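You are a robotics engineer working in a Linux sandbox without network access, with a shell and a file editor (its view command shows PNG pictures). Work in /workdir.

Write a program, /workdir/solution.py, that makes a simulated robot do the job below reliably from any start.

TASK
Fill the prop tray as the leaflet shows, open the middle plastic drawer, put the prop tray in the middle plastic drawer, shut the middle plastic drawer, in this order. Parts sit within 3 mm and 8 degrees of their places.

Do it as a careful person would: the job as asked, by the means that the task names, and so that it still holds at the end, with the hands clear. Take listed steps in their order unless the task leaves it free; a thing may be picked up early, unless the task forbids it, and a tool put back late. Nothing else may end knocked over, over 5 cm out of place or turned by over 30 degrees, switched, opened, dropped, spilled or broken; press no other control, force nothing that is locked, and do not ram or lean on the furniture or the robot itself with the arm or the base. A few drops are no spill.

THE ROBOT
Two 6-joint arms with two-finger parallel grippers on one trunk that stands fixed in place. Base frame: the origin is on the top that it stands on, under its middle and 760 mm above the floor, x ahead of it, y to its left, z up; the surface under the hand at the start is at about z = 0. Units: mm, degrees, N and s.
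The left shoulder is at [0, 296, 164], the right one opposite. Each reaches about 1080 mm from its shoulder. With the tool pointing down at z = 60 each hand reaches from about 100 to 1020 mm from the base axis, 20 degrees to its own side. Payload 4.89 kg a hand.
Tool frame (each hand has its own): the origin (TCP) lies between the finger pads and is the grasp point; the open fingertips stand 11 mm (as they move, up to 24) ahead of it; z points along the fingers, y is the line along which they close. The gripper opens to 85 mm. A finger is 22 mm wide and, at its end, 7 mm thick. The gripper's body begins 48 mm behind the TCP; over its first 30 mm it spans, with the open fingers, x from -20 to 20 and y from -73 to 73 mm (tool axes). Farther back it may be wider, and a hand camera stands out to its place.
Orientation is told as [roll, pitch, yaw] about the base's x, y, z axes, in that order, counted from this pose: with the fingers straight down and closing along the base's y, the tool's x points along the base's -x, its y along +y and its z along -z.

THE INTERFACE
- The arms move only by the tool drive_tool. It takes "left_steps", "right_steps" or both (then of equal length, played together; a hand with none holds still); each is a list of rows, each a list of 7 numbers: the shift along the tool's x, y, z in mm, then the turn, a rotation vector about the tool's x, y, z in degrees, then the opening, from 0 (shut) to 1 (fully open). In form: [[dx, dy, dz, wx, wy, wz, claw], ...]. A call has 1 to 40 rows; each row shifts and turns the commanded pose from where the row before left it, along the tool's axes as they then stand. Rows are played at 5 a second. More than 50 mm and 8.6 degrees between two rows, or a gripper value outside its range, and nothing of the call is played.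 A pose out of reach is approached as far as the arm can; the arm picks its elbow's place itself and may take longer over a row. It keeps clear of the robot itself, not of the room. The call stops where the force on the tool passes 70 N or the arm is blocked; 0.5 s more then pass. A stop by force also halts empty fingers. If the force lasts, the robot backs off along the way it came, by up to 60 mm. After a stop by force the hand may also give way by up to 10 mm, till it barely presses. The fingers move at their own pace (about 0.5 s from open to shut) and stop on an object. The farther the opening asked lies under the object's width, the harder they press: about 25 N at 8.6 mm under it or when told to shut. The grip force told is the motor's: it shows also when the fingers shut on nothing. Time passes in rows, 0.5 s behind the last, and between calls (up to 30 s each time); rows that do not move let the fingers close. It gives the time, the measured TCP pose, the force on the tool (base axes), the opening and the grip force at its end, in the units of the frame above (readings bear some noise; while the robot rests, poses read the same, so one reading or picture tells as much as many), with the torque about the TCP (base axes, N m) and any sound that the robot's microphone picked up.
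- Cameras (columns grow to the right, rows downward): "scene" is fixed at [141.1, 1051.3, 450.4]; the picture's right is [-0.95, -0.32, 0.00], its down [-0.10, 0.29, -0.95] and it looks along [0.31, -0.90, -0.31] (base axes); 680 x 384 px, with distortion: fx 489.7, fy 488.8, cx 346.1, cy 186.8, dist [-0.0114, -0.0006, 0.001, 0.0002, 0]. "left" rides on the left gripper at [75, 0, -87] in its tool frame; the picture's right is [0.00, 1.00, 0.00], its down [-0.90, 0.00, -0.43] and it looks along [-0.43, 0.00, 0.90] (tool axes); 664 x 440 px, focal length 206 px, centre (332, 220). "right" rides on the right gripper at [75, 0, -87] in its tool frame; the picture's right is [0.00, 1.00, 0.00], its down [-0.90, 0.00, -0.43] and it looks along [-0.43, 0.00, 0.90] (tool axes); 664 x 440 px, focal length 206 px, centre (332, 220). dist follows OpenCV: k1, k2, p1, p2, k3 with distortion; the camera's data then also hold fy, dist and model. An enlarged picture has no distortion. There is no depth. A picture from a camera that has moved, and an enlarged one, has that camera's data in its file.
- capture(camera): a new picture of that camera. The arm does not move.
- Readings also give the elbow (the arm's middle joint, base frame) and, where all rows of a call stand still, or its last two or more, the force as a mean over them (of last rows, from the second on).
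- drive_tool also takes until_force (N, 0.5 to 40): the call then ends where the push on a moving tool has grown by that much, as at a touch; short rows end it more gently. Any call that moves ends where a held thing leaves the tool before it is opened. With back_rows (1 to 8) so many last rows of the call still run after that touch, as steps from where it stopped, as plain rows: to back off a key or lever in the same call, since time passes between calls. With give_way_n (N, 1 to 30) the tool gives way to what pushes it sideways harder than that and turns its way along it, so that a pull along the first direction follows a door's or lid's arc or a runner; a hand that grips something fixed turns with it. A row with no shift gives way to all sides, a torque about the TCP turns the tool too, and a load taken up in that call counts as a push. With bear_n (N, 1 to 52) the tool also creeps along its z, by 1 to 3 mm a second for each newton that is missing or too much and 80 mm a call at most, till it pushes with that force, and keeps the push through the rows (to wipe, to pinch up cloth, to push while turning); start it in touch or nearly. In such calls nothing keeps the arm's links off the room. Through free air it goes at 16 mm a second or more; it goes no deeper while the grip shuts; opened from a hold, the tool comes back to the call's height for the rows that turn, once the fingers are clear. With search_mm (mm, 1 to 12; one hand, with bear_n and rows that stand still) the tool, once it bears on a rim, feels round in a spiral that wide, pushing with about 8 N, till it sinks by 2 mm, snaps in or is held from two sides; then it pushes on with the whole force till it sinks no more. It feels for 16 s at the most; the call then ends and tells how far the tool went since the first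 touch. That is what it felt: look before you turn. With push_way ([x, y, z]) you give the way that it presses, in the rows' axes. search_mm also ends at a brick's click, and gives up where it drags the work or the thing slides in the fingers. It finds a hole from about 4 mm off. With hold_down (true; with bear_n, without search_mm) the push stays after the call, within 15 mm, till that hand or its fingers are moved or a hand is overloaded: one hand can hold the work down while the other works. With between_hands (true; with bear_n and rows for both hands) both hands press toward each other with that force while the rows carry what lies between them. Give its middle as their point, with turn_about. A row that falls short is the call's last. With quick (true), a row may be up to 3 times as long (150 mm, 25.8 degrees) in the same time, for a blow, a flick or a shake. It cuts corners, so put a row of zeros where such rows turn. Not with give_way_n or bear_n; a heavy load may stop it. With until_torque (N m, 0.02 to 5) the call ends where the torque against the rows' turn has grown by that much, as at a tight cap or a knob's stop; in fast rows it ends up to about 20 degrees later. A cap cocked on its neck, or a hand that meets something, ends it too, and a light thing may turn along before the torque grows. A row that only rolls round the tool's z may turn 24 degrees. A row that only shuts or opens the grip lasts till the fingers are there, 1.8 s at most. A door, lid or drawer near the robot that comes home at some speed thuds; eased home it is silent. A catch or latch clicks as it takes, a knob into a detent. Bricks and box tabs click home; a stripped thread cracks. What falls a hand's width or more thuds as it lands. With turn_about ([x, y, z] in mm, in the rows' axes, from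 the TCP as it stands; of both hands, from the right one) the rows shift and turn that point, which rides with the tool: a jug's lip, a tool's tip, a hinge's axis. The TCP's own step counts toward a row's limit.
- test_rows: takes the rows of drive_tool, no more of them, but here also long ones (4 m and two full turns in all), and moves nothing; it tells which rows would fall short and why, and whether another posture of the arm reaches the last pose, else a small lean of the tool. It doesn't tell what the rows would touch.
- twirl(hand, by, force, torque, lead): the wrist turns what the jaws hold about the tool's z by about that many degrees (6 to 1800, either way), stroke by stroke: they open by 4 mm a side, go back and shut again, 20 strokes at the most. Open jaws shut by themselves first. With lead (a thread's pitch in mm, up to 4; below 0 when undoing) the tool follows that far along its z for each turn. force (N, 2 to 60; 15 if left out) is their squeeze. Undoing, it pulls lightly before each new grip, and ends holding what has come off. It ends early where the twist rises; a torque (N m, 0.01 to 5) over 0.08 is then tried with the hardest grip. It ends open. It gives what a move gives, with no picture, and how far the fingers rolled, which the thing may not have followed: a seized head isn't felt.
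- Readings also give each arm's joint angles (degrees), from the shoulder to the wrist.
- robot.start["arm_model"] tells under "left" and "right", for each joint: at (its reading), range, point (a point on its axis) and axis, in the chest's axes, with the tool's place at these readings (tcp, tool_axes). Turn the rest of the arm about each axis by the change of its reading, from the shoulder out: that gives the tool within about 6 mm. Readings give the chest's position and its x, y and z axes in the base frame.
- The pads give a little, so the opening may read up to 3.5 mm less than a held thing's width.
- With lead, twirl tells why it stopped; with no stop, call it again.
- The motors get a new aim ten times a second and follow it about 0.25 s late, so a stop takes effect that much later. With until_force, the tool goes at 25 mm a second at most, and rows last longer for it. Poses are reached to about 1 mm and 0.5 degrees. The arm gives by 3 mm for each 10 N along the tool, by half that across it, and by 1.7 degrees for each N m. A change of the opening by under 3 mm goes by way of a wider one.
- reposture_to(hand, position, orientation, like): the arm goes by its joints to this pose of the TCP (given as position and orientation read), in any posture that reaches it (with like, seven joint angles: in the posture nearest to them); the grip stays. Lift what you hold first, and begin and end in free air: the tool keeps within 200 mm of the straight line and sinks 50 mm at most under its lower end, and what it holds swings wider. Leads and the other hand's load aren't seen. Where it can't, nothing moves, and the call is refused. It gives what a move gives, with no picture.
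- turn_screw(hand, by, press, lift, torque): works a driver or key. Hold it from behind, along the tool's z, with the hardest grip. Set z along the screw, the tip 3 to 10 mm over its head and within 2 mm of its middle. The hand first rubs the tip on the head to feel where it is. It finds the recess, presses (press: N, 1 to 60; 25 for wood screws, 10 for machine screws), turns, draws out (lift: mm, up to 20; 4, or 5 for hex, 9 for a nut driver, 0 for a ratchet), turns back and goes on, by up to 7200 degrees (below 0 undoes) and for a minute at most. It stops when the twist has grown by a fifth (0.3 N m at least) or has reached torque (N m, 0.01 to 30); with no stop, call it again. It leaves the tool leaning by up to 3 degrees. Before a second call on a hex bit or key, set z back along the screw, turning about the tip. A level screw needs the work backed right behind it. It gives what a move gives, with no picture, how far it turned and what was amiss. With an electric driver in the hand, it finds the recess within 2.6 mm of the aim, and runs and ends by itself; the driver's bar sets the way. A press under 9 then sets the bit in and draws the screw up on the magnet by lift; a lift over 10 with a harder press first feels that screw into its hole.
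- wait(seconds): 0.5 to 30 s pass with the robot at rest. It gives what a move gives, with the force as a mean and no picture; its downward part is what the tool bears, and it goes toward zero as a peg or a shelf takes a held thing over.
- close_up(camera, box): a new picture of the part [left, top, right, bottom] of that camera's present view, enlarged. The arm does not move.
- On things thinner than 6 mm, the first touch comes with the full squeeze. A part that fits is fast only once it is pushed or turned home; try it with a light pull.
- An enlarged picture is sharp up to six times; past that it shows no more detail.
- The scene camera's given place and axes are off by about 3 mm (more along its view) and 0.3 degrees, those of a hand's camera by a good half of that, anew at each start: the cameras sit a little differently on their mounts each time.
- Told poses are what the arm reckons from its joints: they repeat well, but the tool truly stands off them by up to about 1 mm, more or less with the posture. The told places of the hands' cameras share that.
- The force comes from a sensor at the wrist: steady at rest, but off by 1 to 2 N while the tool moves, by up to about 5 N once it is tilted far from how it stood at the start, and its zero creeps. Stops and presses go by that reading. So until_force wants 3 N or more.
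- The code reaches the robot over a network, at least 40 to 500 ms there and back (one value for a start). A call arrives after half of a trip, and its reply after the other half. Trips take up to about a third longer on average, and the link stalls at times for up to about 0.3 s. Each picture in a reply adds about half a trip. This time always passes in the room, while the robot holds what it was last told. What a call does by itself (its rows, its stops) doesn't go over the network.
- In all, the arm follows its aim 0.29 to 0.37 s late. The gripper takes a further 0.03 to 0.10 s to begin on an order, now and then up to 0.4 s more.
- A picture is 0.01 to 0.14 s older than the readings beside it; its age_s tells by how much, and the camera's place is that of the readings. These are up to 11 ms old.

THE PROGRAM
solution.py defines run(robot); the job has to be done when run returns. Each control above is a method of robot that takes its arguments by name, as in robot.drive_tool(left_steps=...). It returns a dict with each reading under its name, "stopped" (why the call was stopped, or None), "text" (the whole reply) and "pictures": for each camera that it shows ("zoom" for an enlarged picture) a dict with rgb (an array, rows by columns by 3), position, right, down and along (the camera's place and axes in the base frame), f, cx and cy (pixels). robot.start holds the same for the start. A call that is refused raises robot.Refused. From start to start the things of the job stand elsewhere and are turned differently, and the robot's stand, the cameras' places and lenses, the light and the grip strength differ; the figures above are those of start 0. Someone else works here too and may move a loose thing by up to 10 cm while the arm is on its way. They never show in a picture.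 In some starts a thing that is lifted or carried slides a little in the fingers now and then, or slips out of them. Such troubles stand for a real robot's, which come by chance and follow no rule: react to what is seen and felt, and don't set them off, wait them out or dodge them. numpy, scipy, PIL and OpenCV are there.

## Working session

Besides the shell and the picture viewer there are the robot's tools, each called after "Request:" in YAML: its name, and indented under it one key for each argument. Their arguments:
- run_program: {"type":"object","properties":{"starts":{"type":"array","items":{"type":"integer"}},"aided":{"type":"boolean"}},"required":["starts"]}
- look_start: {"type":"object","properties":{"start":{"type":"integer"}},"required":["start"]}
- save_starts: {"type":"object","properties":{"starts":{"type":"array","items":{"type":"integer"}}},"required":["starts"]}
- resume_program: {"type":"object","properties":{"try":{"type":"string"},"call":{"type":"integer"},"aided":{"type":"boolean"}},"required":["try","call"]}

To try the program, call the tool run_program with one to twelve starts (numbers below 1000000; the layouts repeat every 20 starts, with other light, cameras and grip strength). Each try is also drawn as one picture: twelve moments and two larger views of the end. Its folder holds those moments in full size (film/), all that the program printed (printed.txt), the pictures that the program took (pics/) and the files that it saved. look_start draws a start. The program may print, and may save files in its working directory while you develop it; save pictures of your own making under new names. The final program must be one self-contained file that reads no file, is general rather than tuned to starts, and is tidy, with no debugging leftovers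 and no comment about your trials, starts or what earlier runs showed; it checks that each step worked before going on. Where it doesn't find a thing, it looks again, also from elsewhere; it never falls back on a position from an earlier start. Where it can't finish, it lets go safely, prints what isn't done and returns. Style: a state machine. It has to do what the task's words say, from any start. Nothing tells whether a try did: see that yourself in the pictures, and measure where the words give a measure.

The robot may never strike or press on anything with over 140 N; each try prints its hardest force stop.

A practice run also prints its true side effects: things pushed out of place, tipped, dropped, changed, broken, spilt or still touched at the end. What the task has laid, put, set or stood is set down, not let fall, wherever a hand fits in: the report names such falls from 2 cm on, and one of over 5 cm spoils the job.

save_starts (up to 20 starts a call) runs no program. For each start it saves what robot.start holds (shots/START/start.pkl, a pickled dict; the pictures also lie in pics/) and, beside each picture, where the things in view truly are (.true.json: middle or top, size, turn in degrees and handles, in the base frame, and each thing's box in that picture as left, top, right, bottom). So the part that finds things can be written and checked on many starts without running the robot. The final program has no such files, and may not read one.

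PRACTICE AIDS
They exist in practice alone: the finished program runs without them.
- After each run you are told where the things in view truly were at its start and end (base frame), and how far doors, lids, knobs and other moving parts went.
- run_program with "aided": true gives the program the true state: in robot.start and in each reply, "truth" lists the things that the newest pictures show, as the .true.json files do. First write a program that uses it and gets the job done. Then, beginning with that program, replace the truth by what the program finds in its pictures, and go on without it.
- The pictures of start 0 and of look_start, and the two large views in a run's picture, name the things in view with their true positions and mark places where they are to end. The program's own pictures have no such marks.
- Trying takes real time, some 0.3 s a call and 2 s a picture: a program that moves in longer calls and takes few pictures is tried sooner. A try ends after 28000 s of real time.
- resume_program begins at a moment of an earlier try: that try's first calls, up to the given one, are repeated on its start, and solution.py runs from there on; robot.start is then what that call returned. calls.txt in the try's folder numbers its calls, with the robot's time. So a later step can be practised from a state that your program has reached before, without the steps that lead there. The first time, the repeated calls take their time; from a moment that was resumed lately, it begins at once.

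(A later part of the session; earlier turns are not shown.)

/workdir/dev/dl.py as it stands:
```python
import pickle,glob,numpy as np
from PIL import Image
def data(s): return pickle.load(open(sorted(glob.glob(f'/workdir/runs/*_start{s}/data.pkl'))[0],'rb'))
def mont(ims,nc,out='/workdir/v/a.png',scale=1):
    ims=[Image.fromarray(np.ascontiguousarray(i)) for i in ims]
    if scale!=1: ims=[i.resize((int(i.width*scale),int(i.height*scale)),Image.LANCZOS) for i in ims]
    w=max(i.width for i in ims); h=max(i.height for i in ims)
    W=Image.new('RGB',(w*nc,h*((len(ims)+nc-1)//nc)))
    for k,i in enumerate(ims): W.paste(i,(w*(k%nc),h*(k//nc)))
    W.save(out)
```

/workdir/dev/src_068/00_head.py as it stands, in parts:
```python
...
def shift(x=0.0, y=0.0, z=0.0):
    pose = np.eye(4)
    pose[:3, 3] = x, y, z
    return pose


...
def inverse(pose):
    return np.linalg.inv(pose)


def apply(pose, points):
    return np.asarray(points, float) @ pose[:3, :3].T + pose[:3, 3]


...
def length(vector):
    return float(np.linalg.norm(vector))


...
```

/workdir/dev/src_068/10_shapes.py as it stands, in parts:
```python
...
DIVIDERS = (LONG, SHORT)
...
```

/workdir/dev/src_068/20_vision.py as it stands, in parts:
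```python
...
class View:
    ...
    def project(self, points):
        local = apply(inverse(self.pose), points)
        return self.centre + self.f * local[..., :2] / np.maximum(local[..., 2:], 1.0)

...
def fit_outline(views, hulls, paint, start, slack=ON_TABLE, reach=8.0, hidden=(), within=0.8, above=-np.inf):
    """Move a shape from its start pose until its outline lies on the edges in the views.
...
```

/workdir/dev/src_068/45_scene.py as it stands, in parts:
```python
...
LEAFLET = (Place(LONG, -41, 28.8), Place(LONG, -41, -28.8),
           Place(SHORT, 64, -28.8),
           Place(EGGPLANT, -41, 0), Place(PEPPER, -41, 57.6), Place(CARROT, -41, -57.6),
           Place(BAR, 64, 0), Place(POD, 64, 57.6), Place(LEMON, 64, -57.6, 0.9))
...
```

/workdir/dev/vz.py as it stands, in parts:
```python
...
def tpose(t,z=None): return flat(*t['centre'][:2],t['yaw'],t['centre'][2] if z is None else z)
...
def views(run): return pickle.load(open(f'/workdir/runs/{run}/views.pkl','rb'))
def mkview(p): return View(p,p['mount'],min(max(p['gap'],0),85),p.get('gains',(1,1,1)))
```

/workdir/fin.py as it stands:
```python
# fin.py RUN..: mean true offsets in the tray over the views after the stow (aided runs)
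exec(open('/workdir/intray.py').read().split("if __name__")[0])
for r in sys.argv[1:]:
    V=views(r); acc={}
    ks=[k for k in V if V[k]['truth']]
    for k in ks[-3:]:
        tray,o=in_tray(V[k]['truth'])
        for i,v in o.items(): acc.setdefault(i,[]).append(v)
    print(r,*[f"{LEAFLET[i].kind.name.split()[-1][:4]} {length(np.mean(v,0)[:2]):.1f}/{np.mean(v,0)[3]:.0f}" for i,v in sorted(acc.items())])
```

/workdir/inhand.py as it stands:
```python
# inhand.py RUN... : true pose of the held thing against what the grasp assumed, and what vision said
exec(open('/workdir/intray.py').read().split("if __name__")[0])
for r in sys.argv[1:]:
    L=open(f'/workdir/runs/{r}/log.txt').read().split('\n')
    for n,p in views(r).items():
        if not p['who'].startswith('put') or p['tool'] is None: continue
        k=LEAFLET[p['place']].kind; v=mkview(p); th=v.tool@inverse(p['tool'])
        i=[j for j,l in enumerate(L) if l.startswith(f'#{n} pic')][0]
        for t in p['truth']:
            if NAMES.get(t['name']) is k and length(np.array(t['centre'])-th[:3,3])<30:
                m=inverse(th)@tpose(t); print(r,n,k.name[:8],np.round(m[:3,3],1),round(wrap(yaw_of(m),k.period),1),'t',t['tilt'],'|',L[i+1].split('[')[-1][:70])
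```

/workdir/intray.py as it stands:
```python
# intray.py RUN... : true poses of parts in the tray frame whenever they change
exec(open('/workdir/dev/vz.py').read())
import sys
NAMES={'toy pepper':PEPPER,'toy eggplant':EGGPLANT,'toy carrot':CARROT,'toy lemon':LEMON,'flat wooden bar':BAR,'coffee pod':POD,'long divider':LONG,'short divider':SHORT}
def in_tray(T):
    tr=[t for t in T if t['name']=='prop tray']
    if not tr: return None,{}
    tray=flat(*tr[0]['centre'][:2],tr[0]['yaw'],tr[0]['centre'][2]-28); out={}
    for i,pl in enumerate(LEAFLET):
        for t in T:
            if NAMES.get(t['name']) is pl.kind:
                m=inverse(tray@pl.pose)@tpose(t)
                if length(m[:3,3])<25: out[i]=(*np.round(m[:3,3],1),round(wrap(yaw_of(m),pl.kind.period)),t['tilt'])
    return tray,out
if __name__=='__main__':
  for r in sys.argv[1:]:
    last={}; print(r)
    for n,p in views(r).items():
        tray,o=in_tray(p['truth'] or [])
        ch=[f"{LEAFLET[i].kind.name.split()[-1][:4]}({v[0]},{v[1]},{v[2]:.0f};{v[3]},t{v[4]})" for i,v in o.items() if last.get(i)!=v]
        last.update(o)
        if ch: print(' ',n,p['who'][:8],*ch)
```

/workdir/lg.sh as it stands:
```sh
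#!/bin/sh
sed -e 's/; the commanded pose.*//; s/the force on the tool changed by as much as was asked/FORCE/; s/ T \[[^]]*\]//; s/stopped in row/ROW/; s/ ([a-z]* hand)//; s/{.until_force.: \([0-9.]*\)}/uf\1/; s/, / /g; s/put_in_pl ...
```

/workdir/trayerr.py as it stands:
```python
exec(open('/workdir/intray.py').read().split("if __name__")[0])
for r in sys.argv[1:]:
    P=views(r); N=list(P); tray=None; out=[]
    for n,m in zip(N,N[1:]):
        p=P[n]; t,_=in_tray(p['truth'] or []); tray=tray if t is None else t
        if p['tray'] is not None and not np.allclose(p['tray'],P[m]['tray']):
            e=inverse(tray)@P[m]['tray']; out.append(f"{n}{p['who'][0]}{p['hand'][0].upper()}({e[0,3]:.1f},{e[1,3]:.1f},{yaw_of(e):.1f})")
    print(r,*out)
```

Request:
run_program:
  starts: [88,89,82,93,94,95]
  aided: true

```text
start 88: the program ran to its end; ended at 677 s after 355 calls; force stops 0; side effects: none; picture: runs/070_start88/film.png
truly, at the start (base frame, mm): prop tray middle [300.0, 5.0, 28.0], turned -114.0 degrees; long divider middle [473.0, 50.0, 22.0], turned -91.0 degrees; long divider middle [518.0, 49.0, 22.0], turned -91.0 degrees; short divider middle [563.0, 48.0, 22.0], turned -91.0 degrees; toy carrot middle [381.0, -276.0, 20.0], turned -20.0 degrees; toy eggplant middle [259.0, -252.0, 16.0], turned 91.0 degrees; toy pepper middle [631.0, -277.0, 22.0], turned -107.0 degrees; toy lemon middle [249.0, -355.0, 25.0], turned 139.0 degrees; flat wooden bar middle [587.0, -166.0, 8.0], turned -14.0 degrees; coffee pod middle [458.0, -413.0, 22.0], turned 67.0 degrees; toy carrot middle [420.0, 297.0, 20.0], turned 179.0 degrees; toy eggplant middle [390.0, 201.0, 16.0], turned -162.0 degrees; toy lemon middle [445.0, 411.0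, 25.0], turned 14.0 degrees; coffee pod middle [317.0, 340.0, 22.0], turned -112.0 degrees; middle plastic drawer middle [747.0, -453.0, 136.0], slid to 0.0 (shut 0.0, open 210.0); marker cap middle [453.0, -313.0, 10.0], turned -124.0 degrees
truly, at the end (base frame, mm): prop tray middle [724.0, -410.0, 150.0], turned -151.0 degrees; long divider middle [747.0, -366.0, 136.0], turned -151.0 degrees; long divider middle [774.0, -416.0, 136.0], turned -151.0 degrees; short divider middle [654.0, -416.0, 136.0], turned -151.0 degrees; toy carrot middle [381.0, -276.0, 20.0], turned -20.0 degrees; toy eggplant middle [259.0, -252.0, 16.0], turned 91.0 degrees; toy pepper middle [788.0, -441.0, 149.0], turned -150.0 degrees; toy lemon middle [249.0, -355.0, 25.0], turned 139.0 degrees; flat wooden bar middle [668.0, -440.0, 134.0], turned 29.0 degrees; coffee pod middle [697.0, -492.0, 149.0], turned -18.0 degrees; toy carrot middle [732.0, -340.0, 146.0], turned -151.0 degrees; toy eggplant middle [760.0, -391.0, 142.0], turned -151.0 degrees; toy lemon middle [640.0, -391.0, 152.0], turned 29.0 degrees; coffee pod middle [317.0, 340.0, 22.0], turned -112.0 degrees; middle plastic drawer middle [747.0, -454.0, 136.0], slid to -0.0 (shut 0.0, open 210.0); middle plastic drawer inside top [724.0, -412.0, 122.0], turned -151.0 degrees
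truly, parts that move: middle plastic drawer slides from 0 (shut) to 210 (open) mm: 0 at the start, 0 to 202.6 on the way, -0 at the end
PICK: stopped in row 4 (right hand): the held thing left the tool
PLACE: the divider does not find its first slot
The job is done.

start 89: the program ran to its end; ended at 673 s after 318 calls; force stops 0; side effects: none; picture: runs/070_start89/film.png
truly, at the start (base frame, mm): prop tray middle [288.0, -20.0, 28.0], turned -20.0 degrees; long divider middle [460.0, 32.0, 22.0], turned -92.0 degrees; long divider middle [505.0, 31.0, 22.0], turned -92.0 degrees; short divider middle [550.0, 30.0, 22.0], turned -92.0 degrees; toy carrot middle [368.0, -301.0, 20.0], turned -104.0 degrees; toy eggplant middle [256.0, -417.0, 16.0], turned -71.0 degrees; toy pepper middle [539.0, -465.0, 22.0], turned 90.0 degrees; toy lemon middle [405.0, -497.0, 25.0], turned -129.0 degrees; flat wooden bar middle [628.0, -182.0, 8.0], turned 42.0 degrees; coffee pod middle [678.0, -267.0, 22.0], turned 176.0 degrees; toy carrot middle [525.0, 209.0, 20.0], turned 15.0 degrees; toy eggplant middle [268.0, 212.0, 16.0], turned 86.0 degrees; toy lemon middle [489.0, 342.0, 25.0], turned -142.0 degrees; coffee pod middle [352.0, 146.0, 22.0], turned -105.0 degrees; middle plastic drawer middle [803.0, -537.0, 136.0], slid to 0.0 (shut 0.0, open 210.0); middle plastic drawer inside top [771.0, -501.0, 122.0], turned -139.0 degrees
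truly, at the end (base frame, mm): prop tray middle [772.0, -501.0, 150.0], turned -139.0 degrees; long divider middle [784.0, -453.0, 136.0], turned -140.0 degrees; long divider middle [822.0, -496.0, 136.0], turned -139.0 degrees; short divider middle [704.0, -521.0, 136.0], turned -140.0 degrees; toy carrot middle [368.0, -301.0, 20.0], turned -104.0 degrees; toy eggplant middle [256.0, -417.0, 16.0], turned -71.0 degrees; toy pepper middle [841.0, -517.0, 149.0], turned -139.0 degrees; toy lemon middle [405.0, -497.0, 25.0], turned -129.0 degrees; flat wooden bar middle [724.0, -542.0, 134.0], turned 40.0 degrees; coffee pod middle [678.0, -267.0, 22.0], turned 176.0 degrees; toy carrot middle [767.0, -430.0, 146.0], turned -140.0 degrees; toy eggplant middle [803.0, -474.0, 142.0], turned -139.0 degrees; toy lemon middle [687.0, -499.0, 152.0], turned 41.0 degrees; coffee pod middle [761.0, -587.0, 149.0], turned 150.0 degrees; middle plastic drawer middle [804.0, -539.0, 136.0], slid to -0.0 (shut 0.0, open 210.0); middle plastic drawer inside top [773.0, -503.0, 122.0], turned -139.0 degrees
truly, parts that move: middle plastic drawer slides from 0 (shut) to 210 (open) mm: 0 at the start, 0 to 203.5 on the way, -0 at the end
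The job is done.

start 82: the program ran to its end; ended at 702 s after 344 calls; force stops 0; side effects: none; picture: runs/070_start82/film.png
truly, at the start (base frame, mm): prop tray middle [187.0, 19.0, 28.0], turned -80.0 degrees; long divider middle [368.0, 54.0, 22.0], turned -75.0 degrees; long divider middle [412.0, 65.0, 22.0], turned -75.0 degrees; short divider middle [455.0, 77.0, 22.0], turned -75.0 degrees; toy carrot middle [256.0, -271.0, 20.0], turned -48.0 degrees; toy eggplant middle [210.0, -177.0, 16.0], turned -4.0 degrees; toy pepper middle [532.0, -287.0, 22.0], turned -82.0 degrees; toy lemon middle [346.0, -481.0, 25.0], turned -105.0 degrees; flat wooden bar middle [563.0, 71.0, 8.0], turned -108.0 degrees; coffee pod middle [252.0, -418.0, 22.0], turned 70.0 degrees; toy carrot middle [294.0, 235.0, 20.0], turned -105.0 degrees; toy eggplant middle [160.0, 238.0, 16.0], turned -45.0 degrees; toy lemon middle [240.0, 417.0, 25.0], turned 20.0 degrees; coffee pod middle [405.0, 296.0, 22.0], turned -125.0 degrees; middle plastic drawer middle [674.0, -430.0, 136.0], slid to 0.0 (shut 0.0, open 210.0); middle plastic drawer inside top [639.0, -398.0, 122.0], turned -131.0 degrees
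truly, at the end (base frame, mm): prop tray middle [637.0, -398.0, 150.0], turned -131.0 degrees; long divider middle [643.0, -347.0, 136.0], turned -131.0 degrees; long divider middle [686.0, -386.0, 136.0], turned -131.0 degrees; short divider middle [574.0, -426.0, 136.0], turned -131.0 degrees; toy carrot middle [256.0, -271.0, 20.0], turned -48.0 degrees; toy pepper middle [707.0, -405.0, 149.0], turned -132.0 degrees; toy lemon middle [552.0, -408.0, 152.0], turned -131.0 degrees; flat wooden bar middle [595.0, -446.0, 134.0], turned 48.0 degrees; coffee pod middle [252.0, -418.0, 22.0], turned 70.0 degrees; toy carrot middle [621.0, -328.0, 146.0], turned -132.0 degrees; toy eggplant middle [160.0, 238.0, 16.0], turned -45.0 degrees; toy lemon middle [240.0, 417.0, 25.0], turned 20.0 degrees; coffee pod middle [639.0, -484.0, 149.0], turned 174.0 degrees; middle plastic drawer middle [675.0, -431.0, 136.0], slid to -0.0 (shut 0.0, open 210.0); top plastic drawer middle [675.0, -431.0, 216.0], slid to 0.2 (shut 0.0, open 210.0); small plastic cabinet middle [678.0, -433.0, 158.0], turned -131.0 degrees
truly, parts that move: middle plastic drawer slides from 0 (shut) to 210 (open) mm: 0 at the start, 0 to 203.8 on the way, -0 at the end; top plastic drawer slides from 0 (shut) to 210 (open) mm: 0.2 at the start, 0.2 to 0.2 on the way, 0.2 at the end
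PLACE: stopped in row 6 (left hand): the held thing left the tool
The job is done.

start 93: the program ran to its end; ended at 705 s after 352 calls; force stops 0; side effects: none; picture: runs/070_start93/film.png
truly, at the start (base frame, mm): prop tray middle [292.0, 12.0, 28.0], turned -77.0 degrees; long divider middle [457.0, 72.0, 22.0], turned -88.0 degrees; long divider middle [502.0, 73.0, 22.0], turned -88.0 degrees; short divider middle [547.0, 74.0, 22.0], turned -88.0 degrees; toy carrot middle [251.0, -402.0, 20.0], turned -12.0 degrees; toy pepper middle [584.0, -301.0, 22.0], turned -95.0 degrees; toy lemon middle [355.0, -452.0, 25.0], turned 92.0 degrees; flat wooden bar middle [677.0, -235.0, 8.0], turned -135.0 degrees; coffee pod middle [476.0, -522.0, 22.0], turned 102.0 degrees; toy carrot middle [469.0, 357.0, 20.0], turned -172.0 degrees; toy eggplant middle [272.0, 220.0, 16.0], turned 24.0 degrees; toy lemon middle [375.0, 500.0, 25.0], turned -32.0 degrees; coffee pod middle [353.0, 318.0, 22.0], turned 66.0 degrees; middle plastic drawer middle [721.0, -554.0, 136.0], slid to 0.0 (shut 0.0, open 210.0); middle plastic drawer inside top [703.0, -509.0, 122.0], turned -158.0 degrees; top plastic drawer middle [721.0, -554.0, 216.0], slid to 0.0 (shut 0.0, open 210.0)
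truly, at the end (base frame, mm): prop tray middle [703.0, -508.0, 150.0], turned -158.0 degrees; long divider middle [730.0, -466.0, 136.0], turned -158.0 degrees; long divider middle [751.0, -519.0, 136.0], turned -158.0 degrees; short divider middle [632.0, -506.0, 136.0], turned -158.0 degrees; toy carrot middle [251.0, -402.0, 20.0], turned -12.0 degrees; toy eggplant middle [269.0, -196.0, 16.0], turned -11.0 degrees; toy pepper middle [763.0, -546.0, 149.0], turned -158.0 degrees; toy lemon middle [622.0, -480.0, 152.0], turned 22.0 degrees; flat wooden bar middle [644.0, -532.0, 134.0], turned -157.0 degrees; coffee pod middle [476.0, -522.0, 22.0], turned 102.0 degrees; toy carrot middle [720.0, -439.0, 146.0], turned -158.0 degrees; toy eggplant middle [741.0, -493.0, 142.0], turned -158.0 degrees; toy lemon middle [375.0, 500.0, 25.0], turned -32.0 degrees; coffee pod middle [666.0, -586.0, 149.0], turned 43.0 degrees; middle plastic drawer middle [721.0, -554.0, 136.0], slid to -0.0 (shut 0.0, open 210.0); middle plastic drawer inside top [703.0, -510.0, 122.0], turned -158.0 degrees
truly, parts that move: middle plastic drawer slides from 0 (shut) to 210 (open) mm: 0 at the start, 0 to 203.1 on the way, -0 at the end; top plastic drawer slides from 0 (shut) to 210 (open) mm: 0 at the start, 0 to 0 on the way, 0 at the end
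PLACE: the divider does not go home
SLIDE_CLEAR: the long divider cannot be got at
The job is done.

start 94: the program ran to its end; ended at 592 s after 288 calls; force stops 0; side effects: none; picture: runs/070_start94/film.png
truly, at the start (base frame, mm): prop tray middle [252.0, -18.0, 28.0], turned 37.0 degrees; long divider middle [460.0, 81.0, 22.0], turned -109.0 degrees; long divider middle [503.0, 67.0, 22.0], turned -109.0 degrees; short divider middle [545.0, 52.0, 22.0], turned -109.0 degrees; toy carrot middle [356.0, -426.0, 20.0], turned 81.0 degrees; toy eggplant middle [252.0, -226.0, 16.0], turned -159.0 degrees; toy pepper middle [614.0, -199.0, 22.0], turned 149.0 degrees; toy lemon middle [446.0, -481.0, 25.0], turned 31.0 degrees; flat wooden bar middle [574.0, -368.0, 8.0], turned -54.0 degrees; coffee pod middle [320.0, -312.0, 22.0], turned 152.0 degrees; toy carrot middle [327.0, 330.0, 20.0], turned 115.0 degrees; toy eggplant middle [261.0, 205.0, 16.0], turned 134.0 degrees; toy lemon middle [475.0, 216.0, 25.0], turned -150.0 degrees; coffee pod middle [408.0, 370.0, 22.0], turned -3.0 degrees; middle plastic drawer middle [802.0, -483.0, 136.0], slid to 0.0 (shut 0.0, open 210.0); middle plastic drawer inside top [761.0, -458.0, 122.0], turned -122.0 degrees
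truly, at the end (base frame, mm): prop tray middle [760.0, -457.0, 150.0], turned -122.0 degrees; long divider middle [757.0, -407.0, 136.0], turned 59.0 degrees; long divider middle [806.0, -437.0, 136.0], turned 58.0 degrees; short divider middle [702.0, -497.0, 136.0], turned 59.0 degrees; toy carrot middle [734.0, -392.0, 146.0], turned -122.0 degrees; toy eggplant middle [780.0, -422.0, 142.0], turned -120.0 degrees; toy pepper middle [831.0, -452.0, 149.0], turned -122.0 degrees; toy lemon middle [679.0, -482.0, 152.0], turned 60.0 degrees; flat wooden bar middle [727.0, -512.0, 134.0], turned -122.0 degrees; coffee pod middle [776.0, -542.0, 149.0], turned -163.0 degrees; toy carrot middle [327.0, 330.0, 20.0], turned 115.0 degrees; toy eggplant middle [261.0, 205.0, 16.0], turned 134.0 degrees; toy lemon middle [475.0, 216.0, 25.0], turned -150.0 degrees; coffee pod middle [408.0, 370.0, 22.0], turned -3.0 degrees; middle plastic drawer middle [803.0, -484.0, 136.0], slid to -0.0 (shut 0.0, open 210.0); middle plastic drawer inside top [762.0, -459.0, 122.0], turned -122.0 degrees
truly, parts that move: middle plastic drawer slides from 0 (shut) to 210 (open) mm: 0 at the start, 0 to 203.7 on the way, -0 at the end
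The job is done.

start 95: the program ran to its end; ended at 589 s after 303 calls; force stops 0; side effects: none; picture: runs/070_start95/film.png
truly, at the start (base frame, mm): prop tray middle [290.0, 10.0, 28.0], turned -90.0 degrees; long divider middle [417.0, 61.0, 22.0], turned -89.0 degrees; long divider middle [462.0, 62.0, 22.0], turned -89.0 degrees; short divider middle [507.0, 62.0, 22.0], turned -89.0 degrees; toy carrot middle [322.0, -243.0, 20.0], turned 65.0 degrees; toy eggplant middle [213.0, -154.0, 16.0], turned 157.0 degrees; toy pepper middle [440.0, -419.0, 22.0], turned 160.0 degrees; toy lemon middle [315.0, -402.0, 25.0], turned 54.0 degrees; flat wooden bar middle [556.0, -168.0, 8.0], turned 164.0 degrees; coffee pod middle [198.0, -329.0, 22.0], turned -122.0 degrees; toy carrot middle [407.0, 268.0, 20.0], turned 176.0 degrees; toy eggplant middle [239.0, 177.0, 16.0], turned -132.0 degrees; toy lemon middle [282.0, 315.0, 25.0], turned -87.0 degrees; coffee pod middle [372.0, 471.0, 22.0], turned 112.0 degrees; middle plastic drawer middle [756.0, -485.0, 136.0], slid to 0.0 (shut 0.0, open 210.0); middle plastic drawer inside top [726.0, -448.0, 122.0], turned -141.0 degrees
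truly, at the end (base frame, mm): prop tray middle [726.0, -449.0, 150.0], turned -141.0 degrees; long divider middle [740.0, -400.0, 136.0], turned -141.0 degrees; long divider middle [775.0, -445.0, 136.0], turned -141.0 degrees; short divider middle [658.0, -467.0, 136.0], turned -141.0 degrees; toy carrot middle [720.0, -379.0, 146.0], turned -142.0 degrees; toy eggplant middle [213.0, -154.0, 16.0], turned 157.0 degrees; toy pepper middle [793.0, -467.0, 149.0], turned -141.0 degrees; toy lemon middle [641.0, -446.0, 152.0], turned 40.0 degrees; flat wooden bar middle [676.0, -490.0, 134.0], turned 39.0 degrees; coffee pod middle [198.0, -329.0, 22.0], turned -122.0 degrees; toy carrot middle [407.0, 268.0, 20.0], turned 176.0 degrees; toy eggplant middle [757.0, -424.0, 142.0], turned -140.0 degrees; toy lemon middle [282.0, 315.0, 25.0], turned -87.0 degrees; coffee pod middle [712.0, -534.0, 149.0], turned -25.0 degrees; middle plastic drawer middle [757.0, -487.0, 136.0], slid to -0.0 (shut 0.0, open 210.0); marker cap middle [404.0, -313.0, 10.0], turned -124.0 degrees
truly, parts that move: middle plastic drawer slides from 0 (shut) to 210 (open) mm: 0 at the start, 0 to 203.8 on the way, -0 at the end
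The job is done.
```

```bash
cd /workdir; python3 fin.py 070_start88 070_start89 070_start82 070_start93 070_start94 070_start95; for r in 88 93; do echo == $r; ./lg.sh 070_start$r 190| grep -v "^     off"  | grep -B22 -A3 "^PLACE: the" ; done
```

```text
070_start88 divi 0.4/0 divi 1.3/0 divi 0.1/0 eggp 0.6/0 pepp 0.5/1 carr 0.4/0 bar 1.0/0 pod 0.9/0 lemo 0.4/0
070_start89 divi 0.2/0 divi 1.0/-1 divi 0.4/-1 eggp 0.4/0 pepp 0.7/0 carr 1.9/-1 bar 1.2/-1 pod 0.7/0 lemo 1.1/0
070_start82 divi 0.5/0 divi 1.4/0 divi 1.4/0 eggp 0.3/0 pepp 0.4/-1 carr 1.4/-1 bar 0.3/-1 pod 0.5/0 lemo 0.9/0
070_start93 divi 0.8/0 divi 0.2/0 divi 1.1/0 eggp 0.3/0 pepp 0.7/0 carr 0.6/0 bar 0.4/1 pod 1.0/0 lemo 1.5/0
070_start94 divi 0.5/0 divi 0.5/1 divi 1.1/1 eggp 1.7/2 pepp 0.9/0 carr 1.1/0 bar 1.2/0 pod 1.1/0 lemo 2.2/2
070_start95 divi 1.3/0 divi 0.9/0 divi 0.3/0 eggp 1.0/1 pepp 1.4/0 carr 1.6/-1 bar 0.8/0 pod 0.7/0 lemo 1.8/1
== 88
#85 pic pick/sight
   sight [0.75 1.17 0.54 0.97]
#86 138.2 pick r n4  [562.6 49.2 89.6] [-0.1 0.0 89.2] F [0.8 -0.4 -0.3] gap 23.1 0.0 
#87 140.9 pick/feel_to r n10 uf5.0 [563.2 49.6 42.4] [0.0 0.0 89.2] F [0.3 0.0 -0.4] gap 23.1 0.0 
#88 142.3 pick/grip r n2  [563.2 49.6 42.5] [0.0 0.0 89.1] F [0.0 -0.1 -0.1] gap 2.9 26.6 
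#89 143.4 pick r n2  [563.1 49.5 54.7] [-0.1 0.0 89.1] F [-0.1 0.9 -1.1] gap 2.9 25.9 
#90 144.8 pick r n4  [563.1 49.3 110.5] [-0.1 0.0 89.1] F [0.5 0.1 -0.1] gap 2.9 26.8 
   state PLACE
#91 147.5 put r n10  [318.4 45.9 159.6] [0.0 0.2 65.7] F [0.2 0.4 -0.2] gap 2.9 26.4 
#92 pic put/locate_tray ('short divider' [318.0 45.0 127.0] -114.0 1)
   tray [ 0.17 -0.34 -0.03  1.    0.93]
#93 150.1 put r n9  [247.2 -41.0 96.6] [-0.1 0.1 65.8] F [0.9 0.5 -0.5] gap 2.9 26.8 
#94 pic put/tool_in_part ('short divider' [247.0 -42.0 64.0] -114.0 1)
   held short divider [-3.    0.33  0.   -0.   -0.   -0.15  1.    0.36]
#95 151.6 put/slot_in/come_down/feel_to r n3 uf5.0 [248.0 -39.8 82.9] [0.1 -5.5 65.7] F [-0.2 -0.4 -0.5] gap 2.9 26.6 
#96 152.8 put/slot_in/come_down/feel_to r n3 uf5.0 [248.1 -39.7 71.4] [0.0 -5.4 65.7] F [0.1 0.1 -0.4] gap 2.9 25.9 
#97 153.9 put/slot_in/feel_to r n2 uf10 [247.9 -40.1 61.9] [0.1 -5.4 65.7] F [0.9 0.3 0.0] gap 2.9 26.5 
#98 155.0 put/slot_in r n5 uf4 [248.1 -39.8 60.9] [0.0 -5.4 65.7] F [0.6 -0.3 0.5] gap 2.9 26.6 ROW 3: FORCE
#99 155.9 put/slot_in/feel_to r n1 uf10 [246.2 -38.9 61.8] [0.2 -5.0 65.7] F [0.9 -0.3 -0.5] gap 2.9 26.0 
#100 157.0 put/slot_in r n5 uf4 [246.6 -38.6 61.2] [0.3 -5.0 65.7] F [0.2 -0.7 0.8] gap 2.9 25.7 ROW 3: FORCE
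#101 157.9 put/slot_in/feel_to r n1 uf10 [249.2 -40.7 62.4] [-0.4 -5.2 65.7] F [0.4 0.8 -0.9] gap 2.9 26.0 
#102 159.0 put/slot_in r n5 uf4 [249.0 -40.5 61.1] [-0.4 -5.2 65.7] F [-0.2 -0.2 -0.2] gap 2.9 26.2 ROW 3: FORCE
PLACE: the divider does not find its first slot
   state RECOVER
#103 161.5 recover r n9  [247.5 -44.5 109.5] [-0.4 -5.2 65.7] F [0.8 -0.2 -1.1] gap 2.9 26.3 
   state SET_ASIDE
== 93
#25 49.0 put r n10  [279.6 54.2 160.0] [0.1 0.0 103.1] F [0.4 -0.3 -0.8] gap 2.8 22.9 
#26 pic put/locate_tray ('long divider' [278.0 60.0 139.0] -77.0 0)
   tray [-0.62  1.79 -0.04  1.    0.93]
#27 50.9 put r n5  [310.8 57.9 97.5] [0.1 0.0 103.1] F [-0.2 -0.9 0.4] gap 2.8 22.8 
#28 pic put/tool_in_part ('long divider' [309.0 63.0 76.0] -77.0 0)
   held long divider [-0.13 -0.29 -0.   -0.   -0.    0.18  0.88  0.37]
#29 52.5 put/slot_in/come_down/feel_to r n3 uf5.0 [310.5 57.9 83.4] [0.0 -3.2 103.2] F [-0.2 -0.4 0.4] gap 2.8 23.6 
#30 53.8 put/slot_in/come_down/feel_to r n3 uf5.0 [310.5 58.5 70.9] [0.0 -3.2 103.1] F [-0.5 -0.9 0.8] gap 2.8 23.1 
#31 54.9 put/slot_in/feel_to r n2 uf10 [310.6 58.3 62.7] [0.1 -3.2 103.1] F [0.4 0.0 0.8] gap 2.8 23.3 
#32 56.7 put/slot_in r n5 uf4 [310.5 58.6 53.0] [0.0 -3.2 103.1] F [0.2 -1.1 0.2] gap 2.8 22.8 
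#33 57.8 put/slot_in r n2  [311.8 56.7 53.0] [0.0 -3.2 103.1] F [-0.2 -0.4 -0.1] gap 2.8 22.7 
#34 58.9 put/slot_in r n2  [311.2 55.5 53.0] [0.0 -3.2 103.1] F [0.0 -0.3 0.3] gap 2.8 22.8 
#35 60.6 put/slot_in r n5 uf5 [311.5 56.0 48.3] [0.0 -3.6 103.2] F [-0.7 -2.0 4.5] gap 2.8 22.2 
#36 63.1 put/slot_in r n12 uf6 [311.4 57.2 42.4] [-0.4 -1.8 103.0] F [0.1 -0.8 2.3] gap 2.8 22.8 ROW 8: FORCE
   depth 7.6 0
#37 64.5 put/slot_in/let_go/grip r n2  [311.5 57.0 42.1] [-0.1 -1.2 103.0] F [-0.3 -0.7 0.4] gap 12.8 0.1 
#38 66.8 put/slot_in/let_go r n8  [311.1 55.7 91.9] [-0.1 -1.2 103.0] F [0.2 -1.0 -0.1] gap 12.8 0.0 
#39 68.1 put/slot_in/grip r n2  [311.0 55.7 91.9] [-0.1 -1.2 103.0] F [-0.3 -1.0 0.1] gap 0.0 22.2 
#40 70.6 put/slot_in/touch_down r n9 uf6 [311.0 56.8 57.5] [0.2 -0.1 103.0] F [-0.1 -0.7 1.3] gap 0.0 18.1 ROW 9: FORCE
#41 73.0 put/slot_in/touch_down r n8 {'bear_n': 8} [311.6 57.3 57.3] [-0.1 0.2 103.0] F [-1.5 -1.5 7.1] gap 0.0 17.6 
   tamped 9.06
#42 74.3 put/slot_in r n3  [311.0 58.1 95.8] [-0.1 0.3 103.0] F [0.0 -0.7 -0.1] gap 0.0 22.9 
PLACE: the divider does not go home
   state RECOVER
#43 75.6 recover/grip r n2  [310.2 57.4 95.7] [-0.1 0.3 103.0] F [-0.2 -0.7 0.1] gap 8.0 0.1 
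#44 78.1 recover/glide r n7 uf15 [309.6 57.6 133.6] [-0.1 0.3 103.0] F [-0.3 -0.2 -0.6] gap 8.0 0.1 
```

```bash
cd /workdir && python3 inhand.py 069_start88 069_start89 070_start88 070_start89 070_start82 070_start93 070_start94 070_start95 | grep -E "long|short" | awk 'NR%2==0' ; ./lg.sh 070_start93 190| grep -v "^     off" | sed -n '/^#1[7-9] /,/^#26 /p' | head -16;  grep mount runs/070_start88/log.txt; python3 trayerr.py 070_start88
```

```text
069_start88 28 long div [-1.2 -0.8 -0.3] 0.2 t 0 | -0.26 -0.03 -0.   -0.   -0.    0.08  1.    0.38]
069_start88 52 long div [ -0.6  -0.3 -11.8] 0.0 t 1 | -1.42  0.28  0.   -0.   -0.   -0.13  1.    0.39]
069_start88 82 long div [-0.1 -0.7  0.2] -0.1 t 0 |  1.15 -0.2   0.    0.    0.    0.09  1.    0.37]
069_start88 106 short di [-1.3 -1.   0.1] 0.7 t 0 |  0.2  -0.01  0.   -0.   -0.    0.05  1.    0.34]
069_start89 64 long div [  0.1  -0.1 -11.7] 0.1 t 1 | -0.78  0.09  0.    0.    0.   -0.04  1.    0.37]
069_start89 90 long div [ 1.5 -0.9 -2.6] -0.0 t 0 |  0.88 -0.12  0.    0.    0.    0.02  1.    0.36]
069_start89 118 long div [-0.2 -0.1  0.3] 0.5 t 0 |  0.27 -0.02 -0.   -0.   -0.    0.02  0.98  0.37]
069_start89 142 short di [ 0.6 -0.7 -2.4] -0.5 t 0 |  0.49  0.07 -0.    0.    0.   -0.05  1.    0.32]
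070_start88 46 long div [-1.1 -0.6  0.2] 0.1 t 0 | -0.43 -0.3   0.   -0.    0.    0.23  1.    0.38]
070_start88 70 long div [ 0.7 -0.6 -0.3] 0.2 t 0 |  1.26  0.03 -0.    0.    0.   -0.04  1.    0.38]
070_start88 94 short di [ -1.2  -0.3 -12. ] 0.0 t 1 | -3.    0.33  0.   -0.   -0.   -0.15  1.    0.36]
070_start88 121 short di [-1.2 -0.2  0.2] -0.0 t 0 |  0.54  0.06  0.    0.   -0.   -0.03  1.    0.34]
070_start89 28 long div [ 0.9 -0.5 -7.5] 0.1 t 0 | -0.27  0.04  0.    0.    0.   -0.07  1.    0.37]
070_start89 56 long div [ 0.1 -0.5  0.7] -0.6 t 0 |  0.22  0.1   0.    0.   -0.   -0.13  1.    0.37]
070_start89 80 short di [ 0.8 -0.2  0.2] 0.4 t 0 |  0.97  0.05  0.   -0.   -0.   -0.03  1.    0.32]
070_start82 38 long div [-0.4 -0.2 -2.1] -0.3 t 0 | -0.49 -0.15 -0.    0.    0.    0.11  1.    0.37]
070_start82 66 long div [0.8 0.5 0. ] -0.2 t 0 |  1.37  0.28  0.   -0.    0.   -0.2   1.    0.36]
070_start82 90 short di [-0.2  0.1 -0.3] -0.5 t 0 |  0.34  0.3   0.   -0.    0.   -0.15  1.    0.34]
070_start93 28 long div [ 5.7  0.1 -0.2] -0.0 t 0 | -0.13 -0.29 -0.   -0.   -0.    0.18  0.88  0.37]
070_start93 74 long div [19.2 -0.2 -1. ] -0.0 t 0 | 19.49 -0.12 -0.   -0.   -0.    0.11  1.    0.25]
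070_start93 102 long div [ 0.6 -0.4  0.1] 0.2 t 0 |  0.61 -0.16  0.   -0.   -0.    0.07  1.    0.36]
070_start93 126 short di [0.9 0.  0.4] -0.3 t 0 |  1.2  -0.   -0.    0.    0.    0.01  1.    0.34]
070_start94 28 long div [ 0.3  0.6 -0.1] -0.4 t 0 |  0.58 -0.11  0.   -0.    0.    0.08  1.    0.36]
070_start94 52 long div [0.3 0.4 0.5] -0.6 t 0 |  0.42  0.08  0.   -0.   -0.   -0.08  1.    0.37]
070_start94 76 short di [0.3 0.7 0.5] -0.3 t 0 |  1.13  0.06 -0.   -0.   -0.   -0.04  1.    0.34]
070_start95 28 long div [ 1.  -0.3 -0.4] 0.1 t 0 |  1.81  0.15  0.   -0.    0.   -0.11  1.    0.35]
070_start95 52 long div [ 1.2 -0.4 -0.5] -0.0 t 0 |  1.69  0.13  0.    0.   -0.   -0.11  1.    0.35]
070_start95 76 short di [-0.3 -0.5  0.1] 0.2 t 0 |  1.17  0.05  0.    0.   -0.   -0.02  1.    0.32]
#17 pic survey
   state INSPECT
   state PICK
   grasp long divider right 9 True 23 [502.  68.  22.] [-0.  0. 20.]
#18 37.8 pick/bring/travel r n15  [501.7 67.6 99.8] [-0.1 0.1 91.9] F [0.2 -1.1 0.0] gap 85.2 0.0 
#19 pic pick/sight
   sight [ 0.   -0.65 -0.06  0.96]
#20 39.5 pick r n4  [502.7 67.6 89.7] [-0.1 0.1 91.8] F [0.3 -0.8 0.4] gap 22.8 0.0 
#21 42.2 pick/feel_to r n10 uf5.0 [503.1 68.0 43.0] [-0.1 0.1 91.8] F [-0.2 0.0 0.1] gap 22.8 0.1 
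#22 43.5 pick/grip r n2  [502.8 67.8 42.8] [-0.1 0.1 91.8] F [-0.1 -0.4 0.2] gap 2.8 22.8 
#23 44.7 pick r n2  [502.3 67.7 54.0] [-0.1 0.1 91.8] F [0.1 -0.6 -0.3] gap 2.8 23.0 
#24 46.2 pick r n4  [502.5 67.7 109.8] [-0.1 0.1 91.8] F [0.1 -0.5 -0.5] gap 2.8 23.3 
   state PLACE
#25 49.0 put r n10  [279.6 54.2 160.0] [0.1 0.0 103.1] F [0.4 -0.3 -0.8] gap 2.8 22.9 
#26 pic put/locate_tray ('long divider' [278.0 60.0 139.0] -77.0 0)
   mount left [ 3.68  0.19 -1.16  0.76]
   mount right [ 0.42  2.32 -0.22  0.86]
070_start88 29iR(-1.0,-0.2,-0.1) 44pR(-1.2,-0.3,-0.1) 59iR(-0.7,0.1,-0.3) 68pR(-0.6,-0.0,-0.3) 83iR(-1.0,-0.5,-0.2) 92pR(-0.8,-0.8,-0.2) 119pR(-1.1,-0.7,-0.3) 134iR(-0.9,-0.8,-0.3) 144pR(-0.2,-0.3,-0.3) 155iR(0.1,-0.6,-0.3) 178pR(-0.0,-0.2,-0.3) 189iR(-0.1,-0.3,-0.3) 199pL(0.9,-0.5,-0.2) 210iL(0.9,-0.5,-0.2) 223iL(0.8,-0.4,-0.2) 232pL(1.3,-0.9,-0.2) 243iL(1.2,-0.5,-0.2) 253pR(-0.8,-0.4,-0.3) 265iR(-0.7,-0.6,-0.3) 275pL(0.9,-0.4,-0.2) 286iL(0.5,-0.6,-0.2) 303sR(-0.6,-0.1,-0.3) 314sR(-0.1,27.4,-0.1) 322iR(-0.0,-0.3,-0.2) 332iR(-0.6,-0.4,-0.2) 342iR(-0.7,-0.4,-0.2)
```

```bash
cd /workdir && cat > dev/t83.py <<'EOF'
exec(open('/workdir/dev/vz.py').read())
from PIL import Image
ims=[]
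for run,n in (('069_start88',28),('069_start88',52),('070_start88',94),('070_start93',28)):
    p=views(run)[n]; v=mkview(p); k=LEAFLET[p['place']].kind; th=v.tool@inverse(p['tool'])
    img=(np.clip(v.rgb,0,1)*255).astype('u1'); e=v.open^ndimage.binary_erosion(v.open); img[e]=(255,255,0)
    for q in v.project(apply(th,k.hulls[0])): cv2.circle(img,tuple(int(round(a)) for a in q),1,(0,255,255),-1)
    ims.append(img)
Image.fromarray(np.vstack([np.hstack(ims[:2]),np.hstack(ims[2:])])).save('v/a.png')
EOF
python3 dev/t83.py
```

```text
(no output)
```

View /workdir/v/a.png

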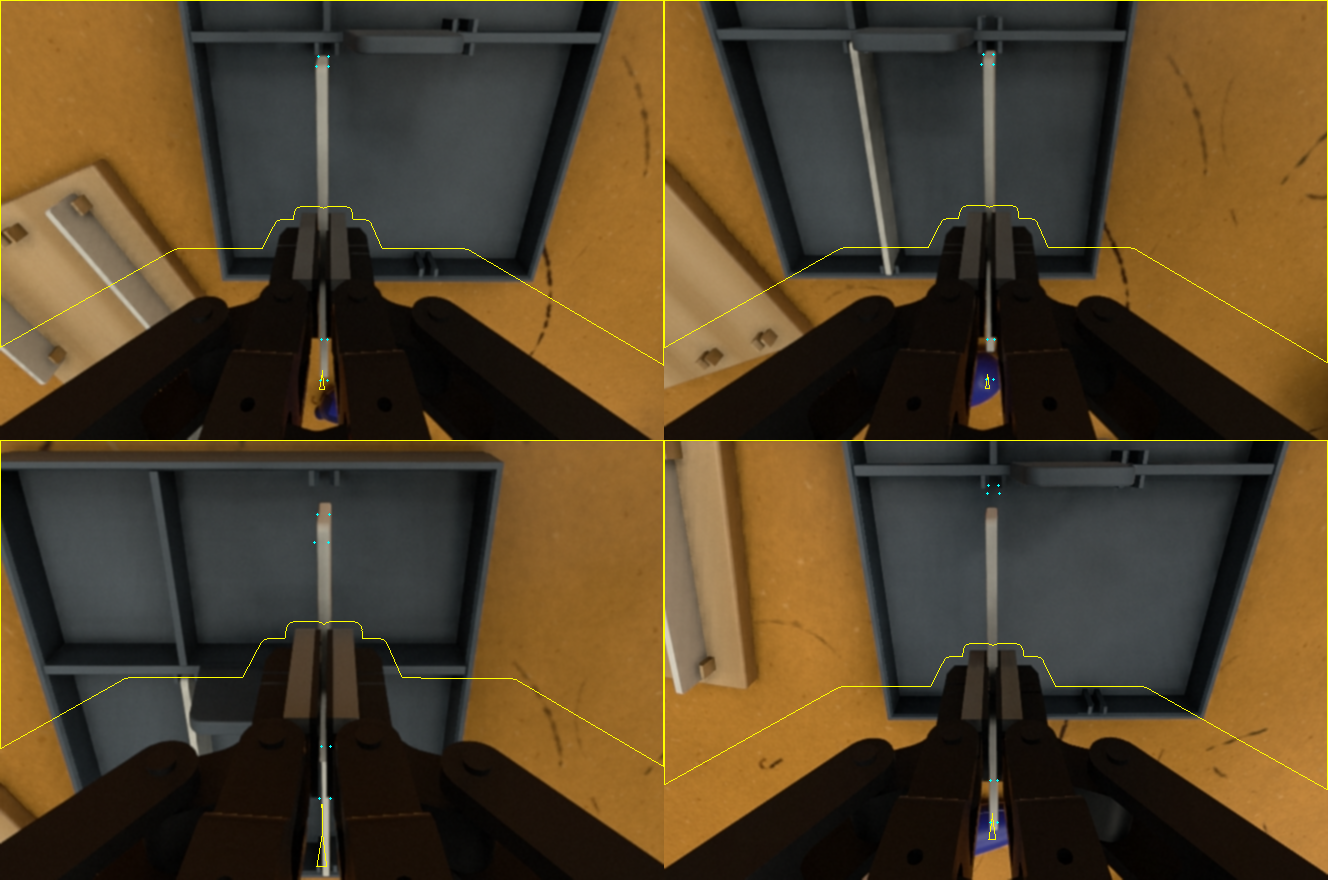

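```bash
cd /workdir && cat > dev/t84.py <<'EOF'
exec(open('/workdir/intray.py').read().split("if __name__")[0])
from multiprocessing import Pool
def one(f):
    run=f.split('/')[1]; out=[]
    for n,p in views(run).items():
        if not p['who'].endswith('tool_in_part') or p['tool'] is None or not p.get('truth'): continue
        k=LEAFLET[p['place']].kind
        if k not in DIVIDERS: continue
        v=mkview(p); th=v.tool@inverse(p['tool'])
        T=[t for t in p['truth'] if NAMES.get(t['name']) is k and length(np.array(t['centre'])-th[:3,3])<35]
        if not T: continue
        m=inverse(th)@tpose(T[0])
        F={x:fit_outline([v],k.hulls,'redness',th@shift(x),(10,.3,0,0,0,.3),5,within=.6) for x in (0,9,-9,18,-18,6,-6,12,-12)}
        a=max((F[x] for x in (0,9,-9,18,-18)),key=lambda f:min(f.support,.85))
        b=max((F[x] for x in (0,6,-6,12,-12,18,-18)),key=lambda f:f.seen*(f.support-.5))
        out.append((run,n,k.name[:5],m[0,3],m[2,3],(inverse(th)@a.pose)[0,3]-m[0,3],(inverse(th)@b.pose)[0,3]-m[0,3],b.support))
    return out
R=sum(Pool(4).map(one,[f for f in sorted(_g.glob('runs/*/views.pkl')) if int(f.split('/')[1][:3])>=22]),[])
print(len(R),np.std([r[5] for r in R]),np.std([r[6] for r in R]))
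for r in R:
    if max(abs(r[5]),abs(r[6]))>1.8 or r[4]<-4: print(*r[:3],np.round(r[3:],2))
EOF
python3 dev/t84.py
```

```text
278 0.8317139422169135 3.3574547840953906
022_start32 28 long  [-0.58 -2.34  0.71 -6.32  0.96]
022_start37 28 long  [ -1.11   0.35   1.16 -16.89   0.91]
022_start38 28 long  [ 3.77  0.55 -4.01 -9.37  0.93]
036_start41 28 long  [ -1.82   0.21   1.37 -16.18   0.96]
036_start42 28 long  [ 0.25 -0.13  0.35 -6.82  0.96]
036_start42 52 long  [ 0.75 -0.13  0.25 -7.25  0.96]
036_start43 28 long  [ -0.92   0.33   0.59 -17.08   0.91]
036_start43 52 long  [-0.62 -0.18  0.13 -6.24  0.96]
036_start46 52 long  [ 1.18  0.32 -0.56 -8.71  0.94]
039_start47 28 long  [  0.66 -11.4   -1.31  -1.31   1.  ]
039_start48 28 long  [ -0.48   0.31   0.43 -17.52   0.91]
039_start51 28 long  [-1.27  0.17  1.22 -5.4   0.96]
039_start51 52 long  [-0.01  0.2   0.43 -6.96  0.96]
040_start58 28 long  [-0.16  0.99  0.21  3.4   1.  ]
040_start59 28 long  [ 0.78 -0.34 -2.01 -2.01  1.  ]
042_start70 28 long  [  0.37 -10.88  -1.14  -1.14   1.  ]
042_start70 54 long  [ 0.23  0.56  0.55 -2.14  1.  ]
045_start63 110 long  [ -1.07 -11.32  -0.42  -0.42   1.  ]
045_start63 137 long  [-1.21 -2.91  0.67 -5.48  0.96]
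046_start74 70 long  [ 0.35  0.1   0.47 -6.9   0.95]
046_start77 60 long  [ 0.05 -0.14  1.03 -7.86  0.93]
047_start71 48 long  [  0.79   1.34  -0.18 -18.79   0.91]
047_start76 72 long  [ -0.77  -0.56   1.09 -17.22   0.91]
047_start77 112 long  [ -0.74 -10.96  -0.21  -0.21   1.  ]
047_start77 139 long  [ 0.38  0.27  0.52 -7.89  0.92]
048_start72 188 long  [-0.69 -0.08  0.91 -6.    0.96]
048_start72 256 short [-0.54  0.61  2.    2.    1.  ]
049_start60 263 short [ -0.   -11.87   2.77  -2.23   1.  ]
049_start72 72 long  [ 0.16  0.01  0.68 -7.28  0.98]
053_start79 28 long  [ 0.77  0.49 -2.29 -6.75  0.94]
053_start80 28 long  [ 1.86 -0.31 -2.34 -0.47  1.  ]
053_start80 52 long  [ 1.24 -0.22 -0.25 -7.52  0.96]
053_start80 76 short [-1.62 -0.02  1.95  1.95  1.  ]
053_start82 52 long  [ -0.79 -10.7   -0.6   -5.58   0.96]
054_start82 80 long  [ 1.19 -0.2   0.39 -7.6   0.98]
054_start87 52 long  [ 2.2   0.57  0.32 -8.28  0.93]
069_start88 28 long  [-1.17 -0.28  0.91 -5.87  0.96]
069_start88 52 long  [ -0.57 -11.84  -0.85  -0.85   1.  ]
069_start89 64 long  [  0.13 -11.69  -0.91  -0.91   1.  ]
069_start89 90 long  [ 1.49 -2.63 -0.61 -7.22  0.96]
069_start89 118 long  [-0.21  0.31  0.48 -5.71  0.95]
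069_start92 80 short [-1.33 -0.08  1.96  1.96  1.  ]
070_start82 66 long  [ 0.79  0.    0.58 -7.83  0.96]
070_start88 94 short [ -1.18 -12.04  -1.82  -1.82   1.  ]
070_start89 28 long  [ 0.9  -7.5  -1.17 -1.17  1.  ]
070_start93 28 long  [ 5.69 -0.23 -5.82  0.48  1.  ]
070_start95 28 long  [ 1.03 -0.36  0.78 -7.09  0.95]
070_start95 52 long  [ 1.23 -0.45  0.46 -8.02  0.96]
```

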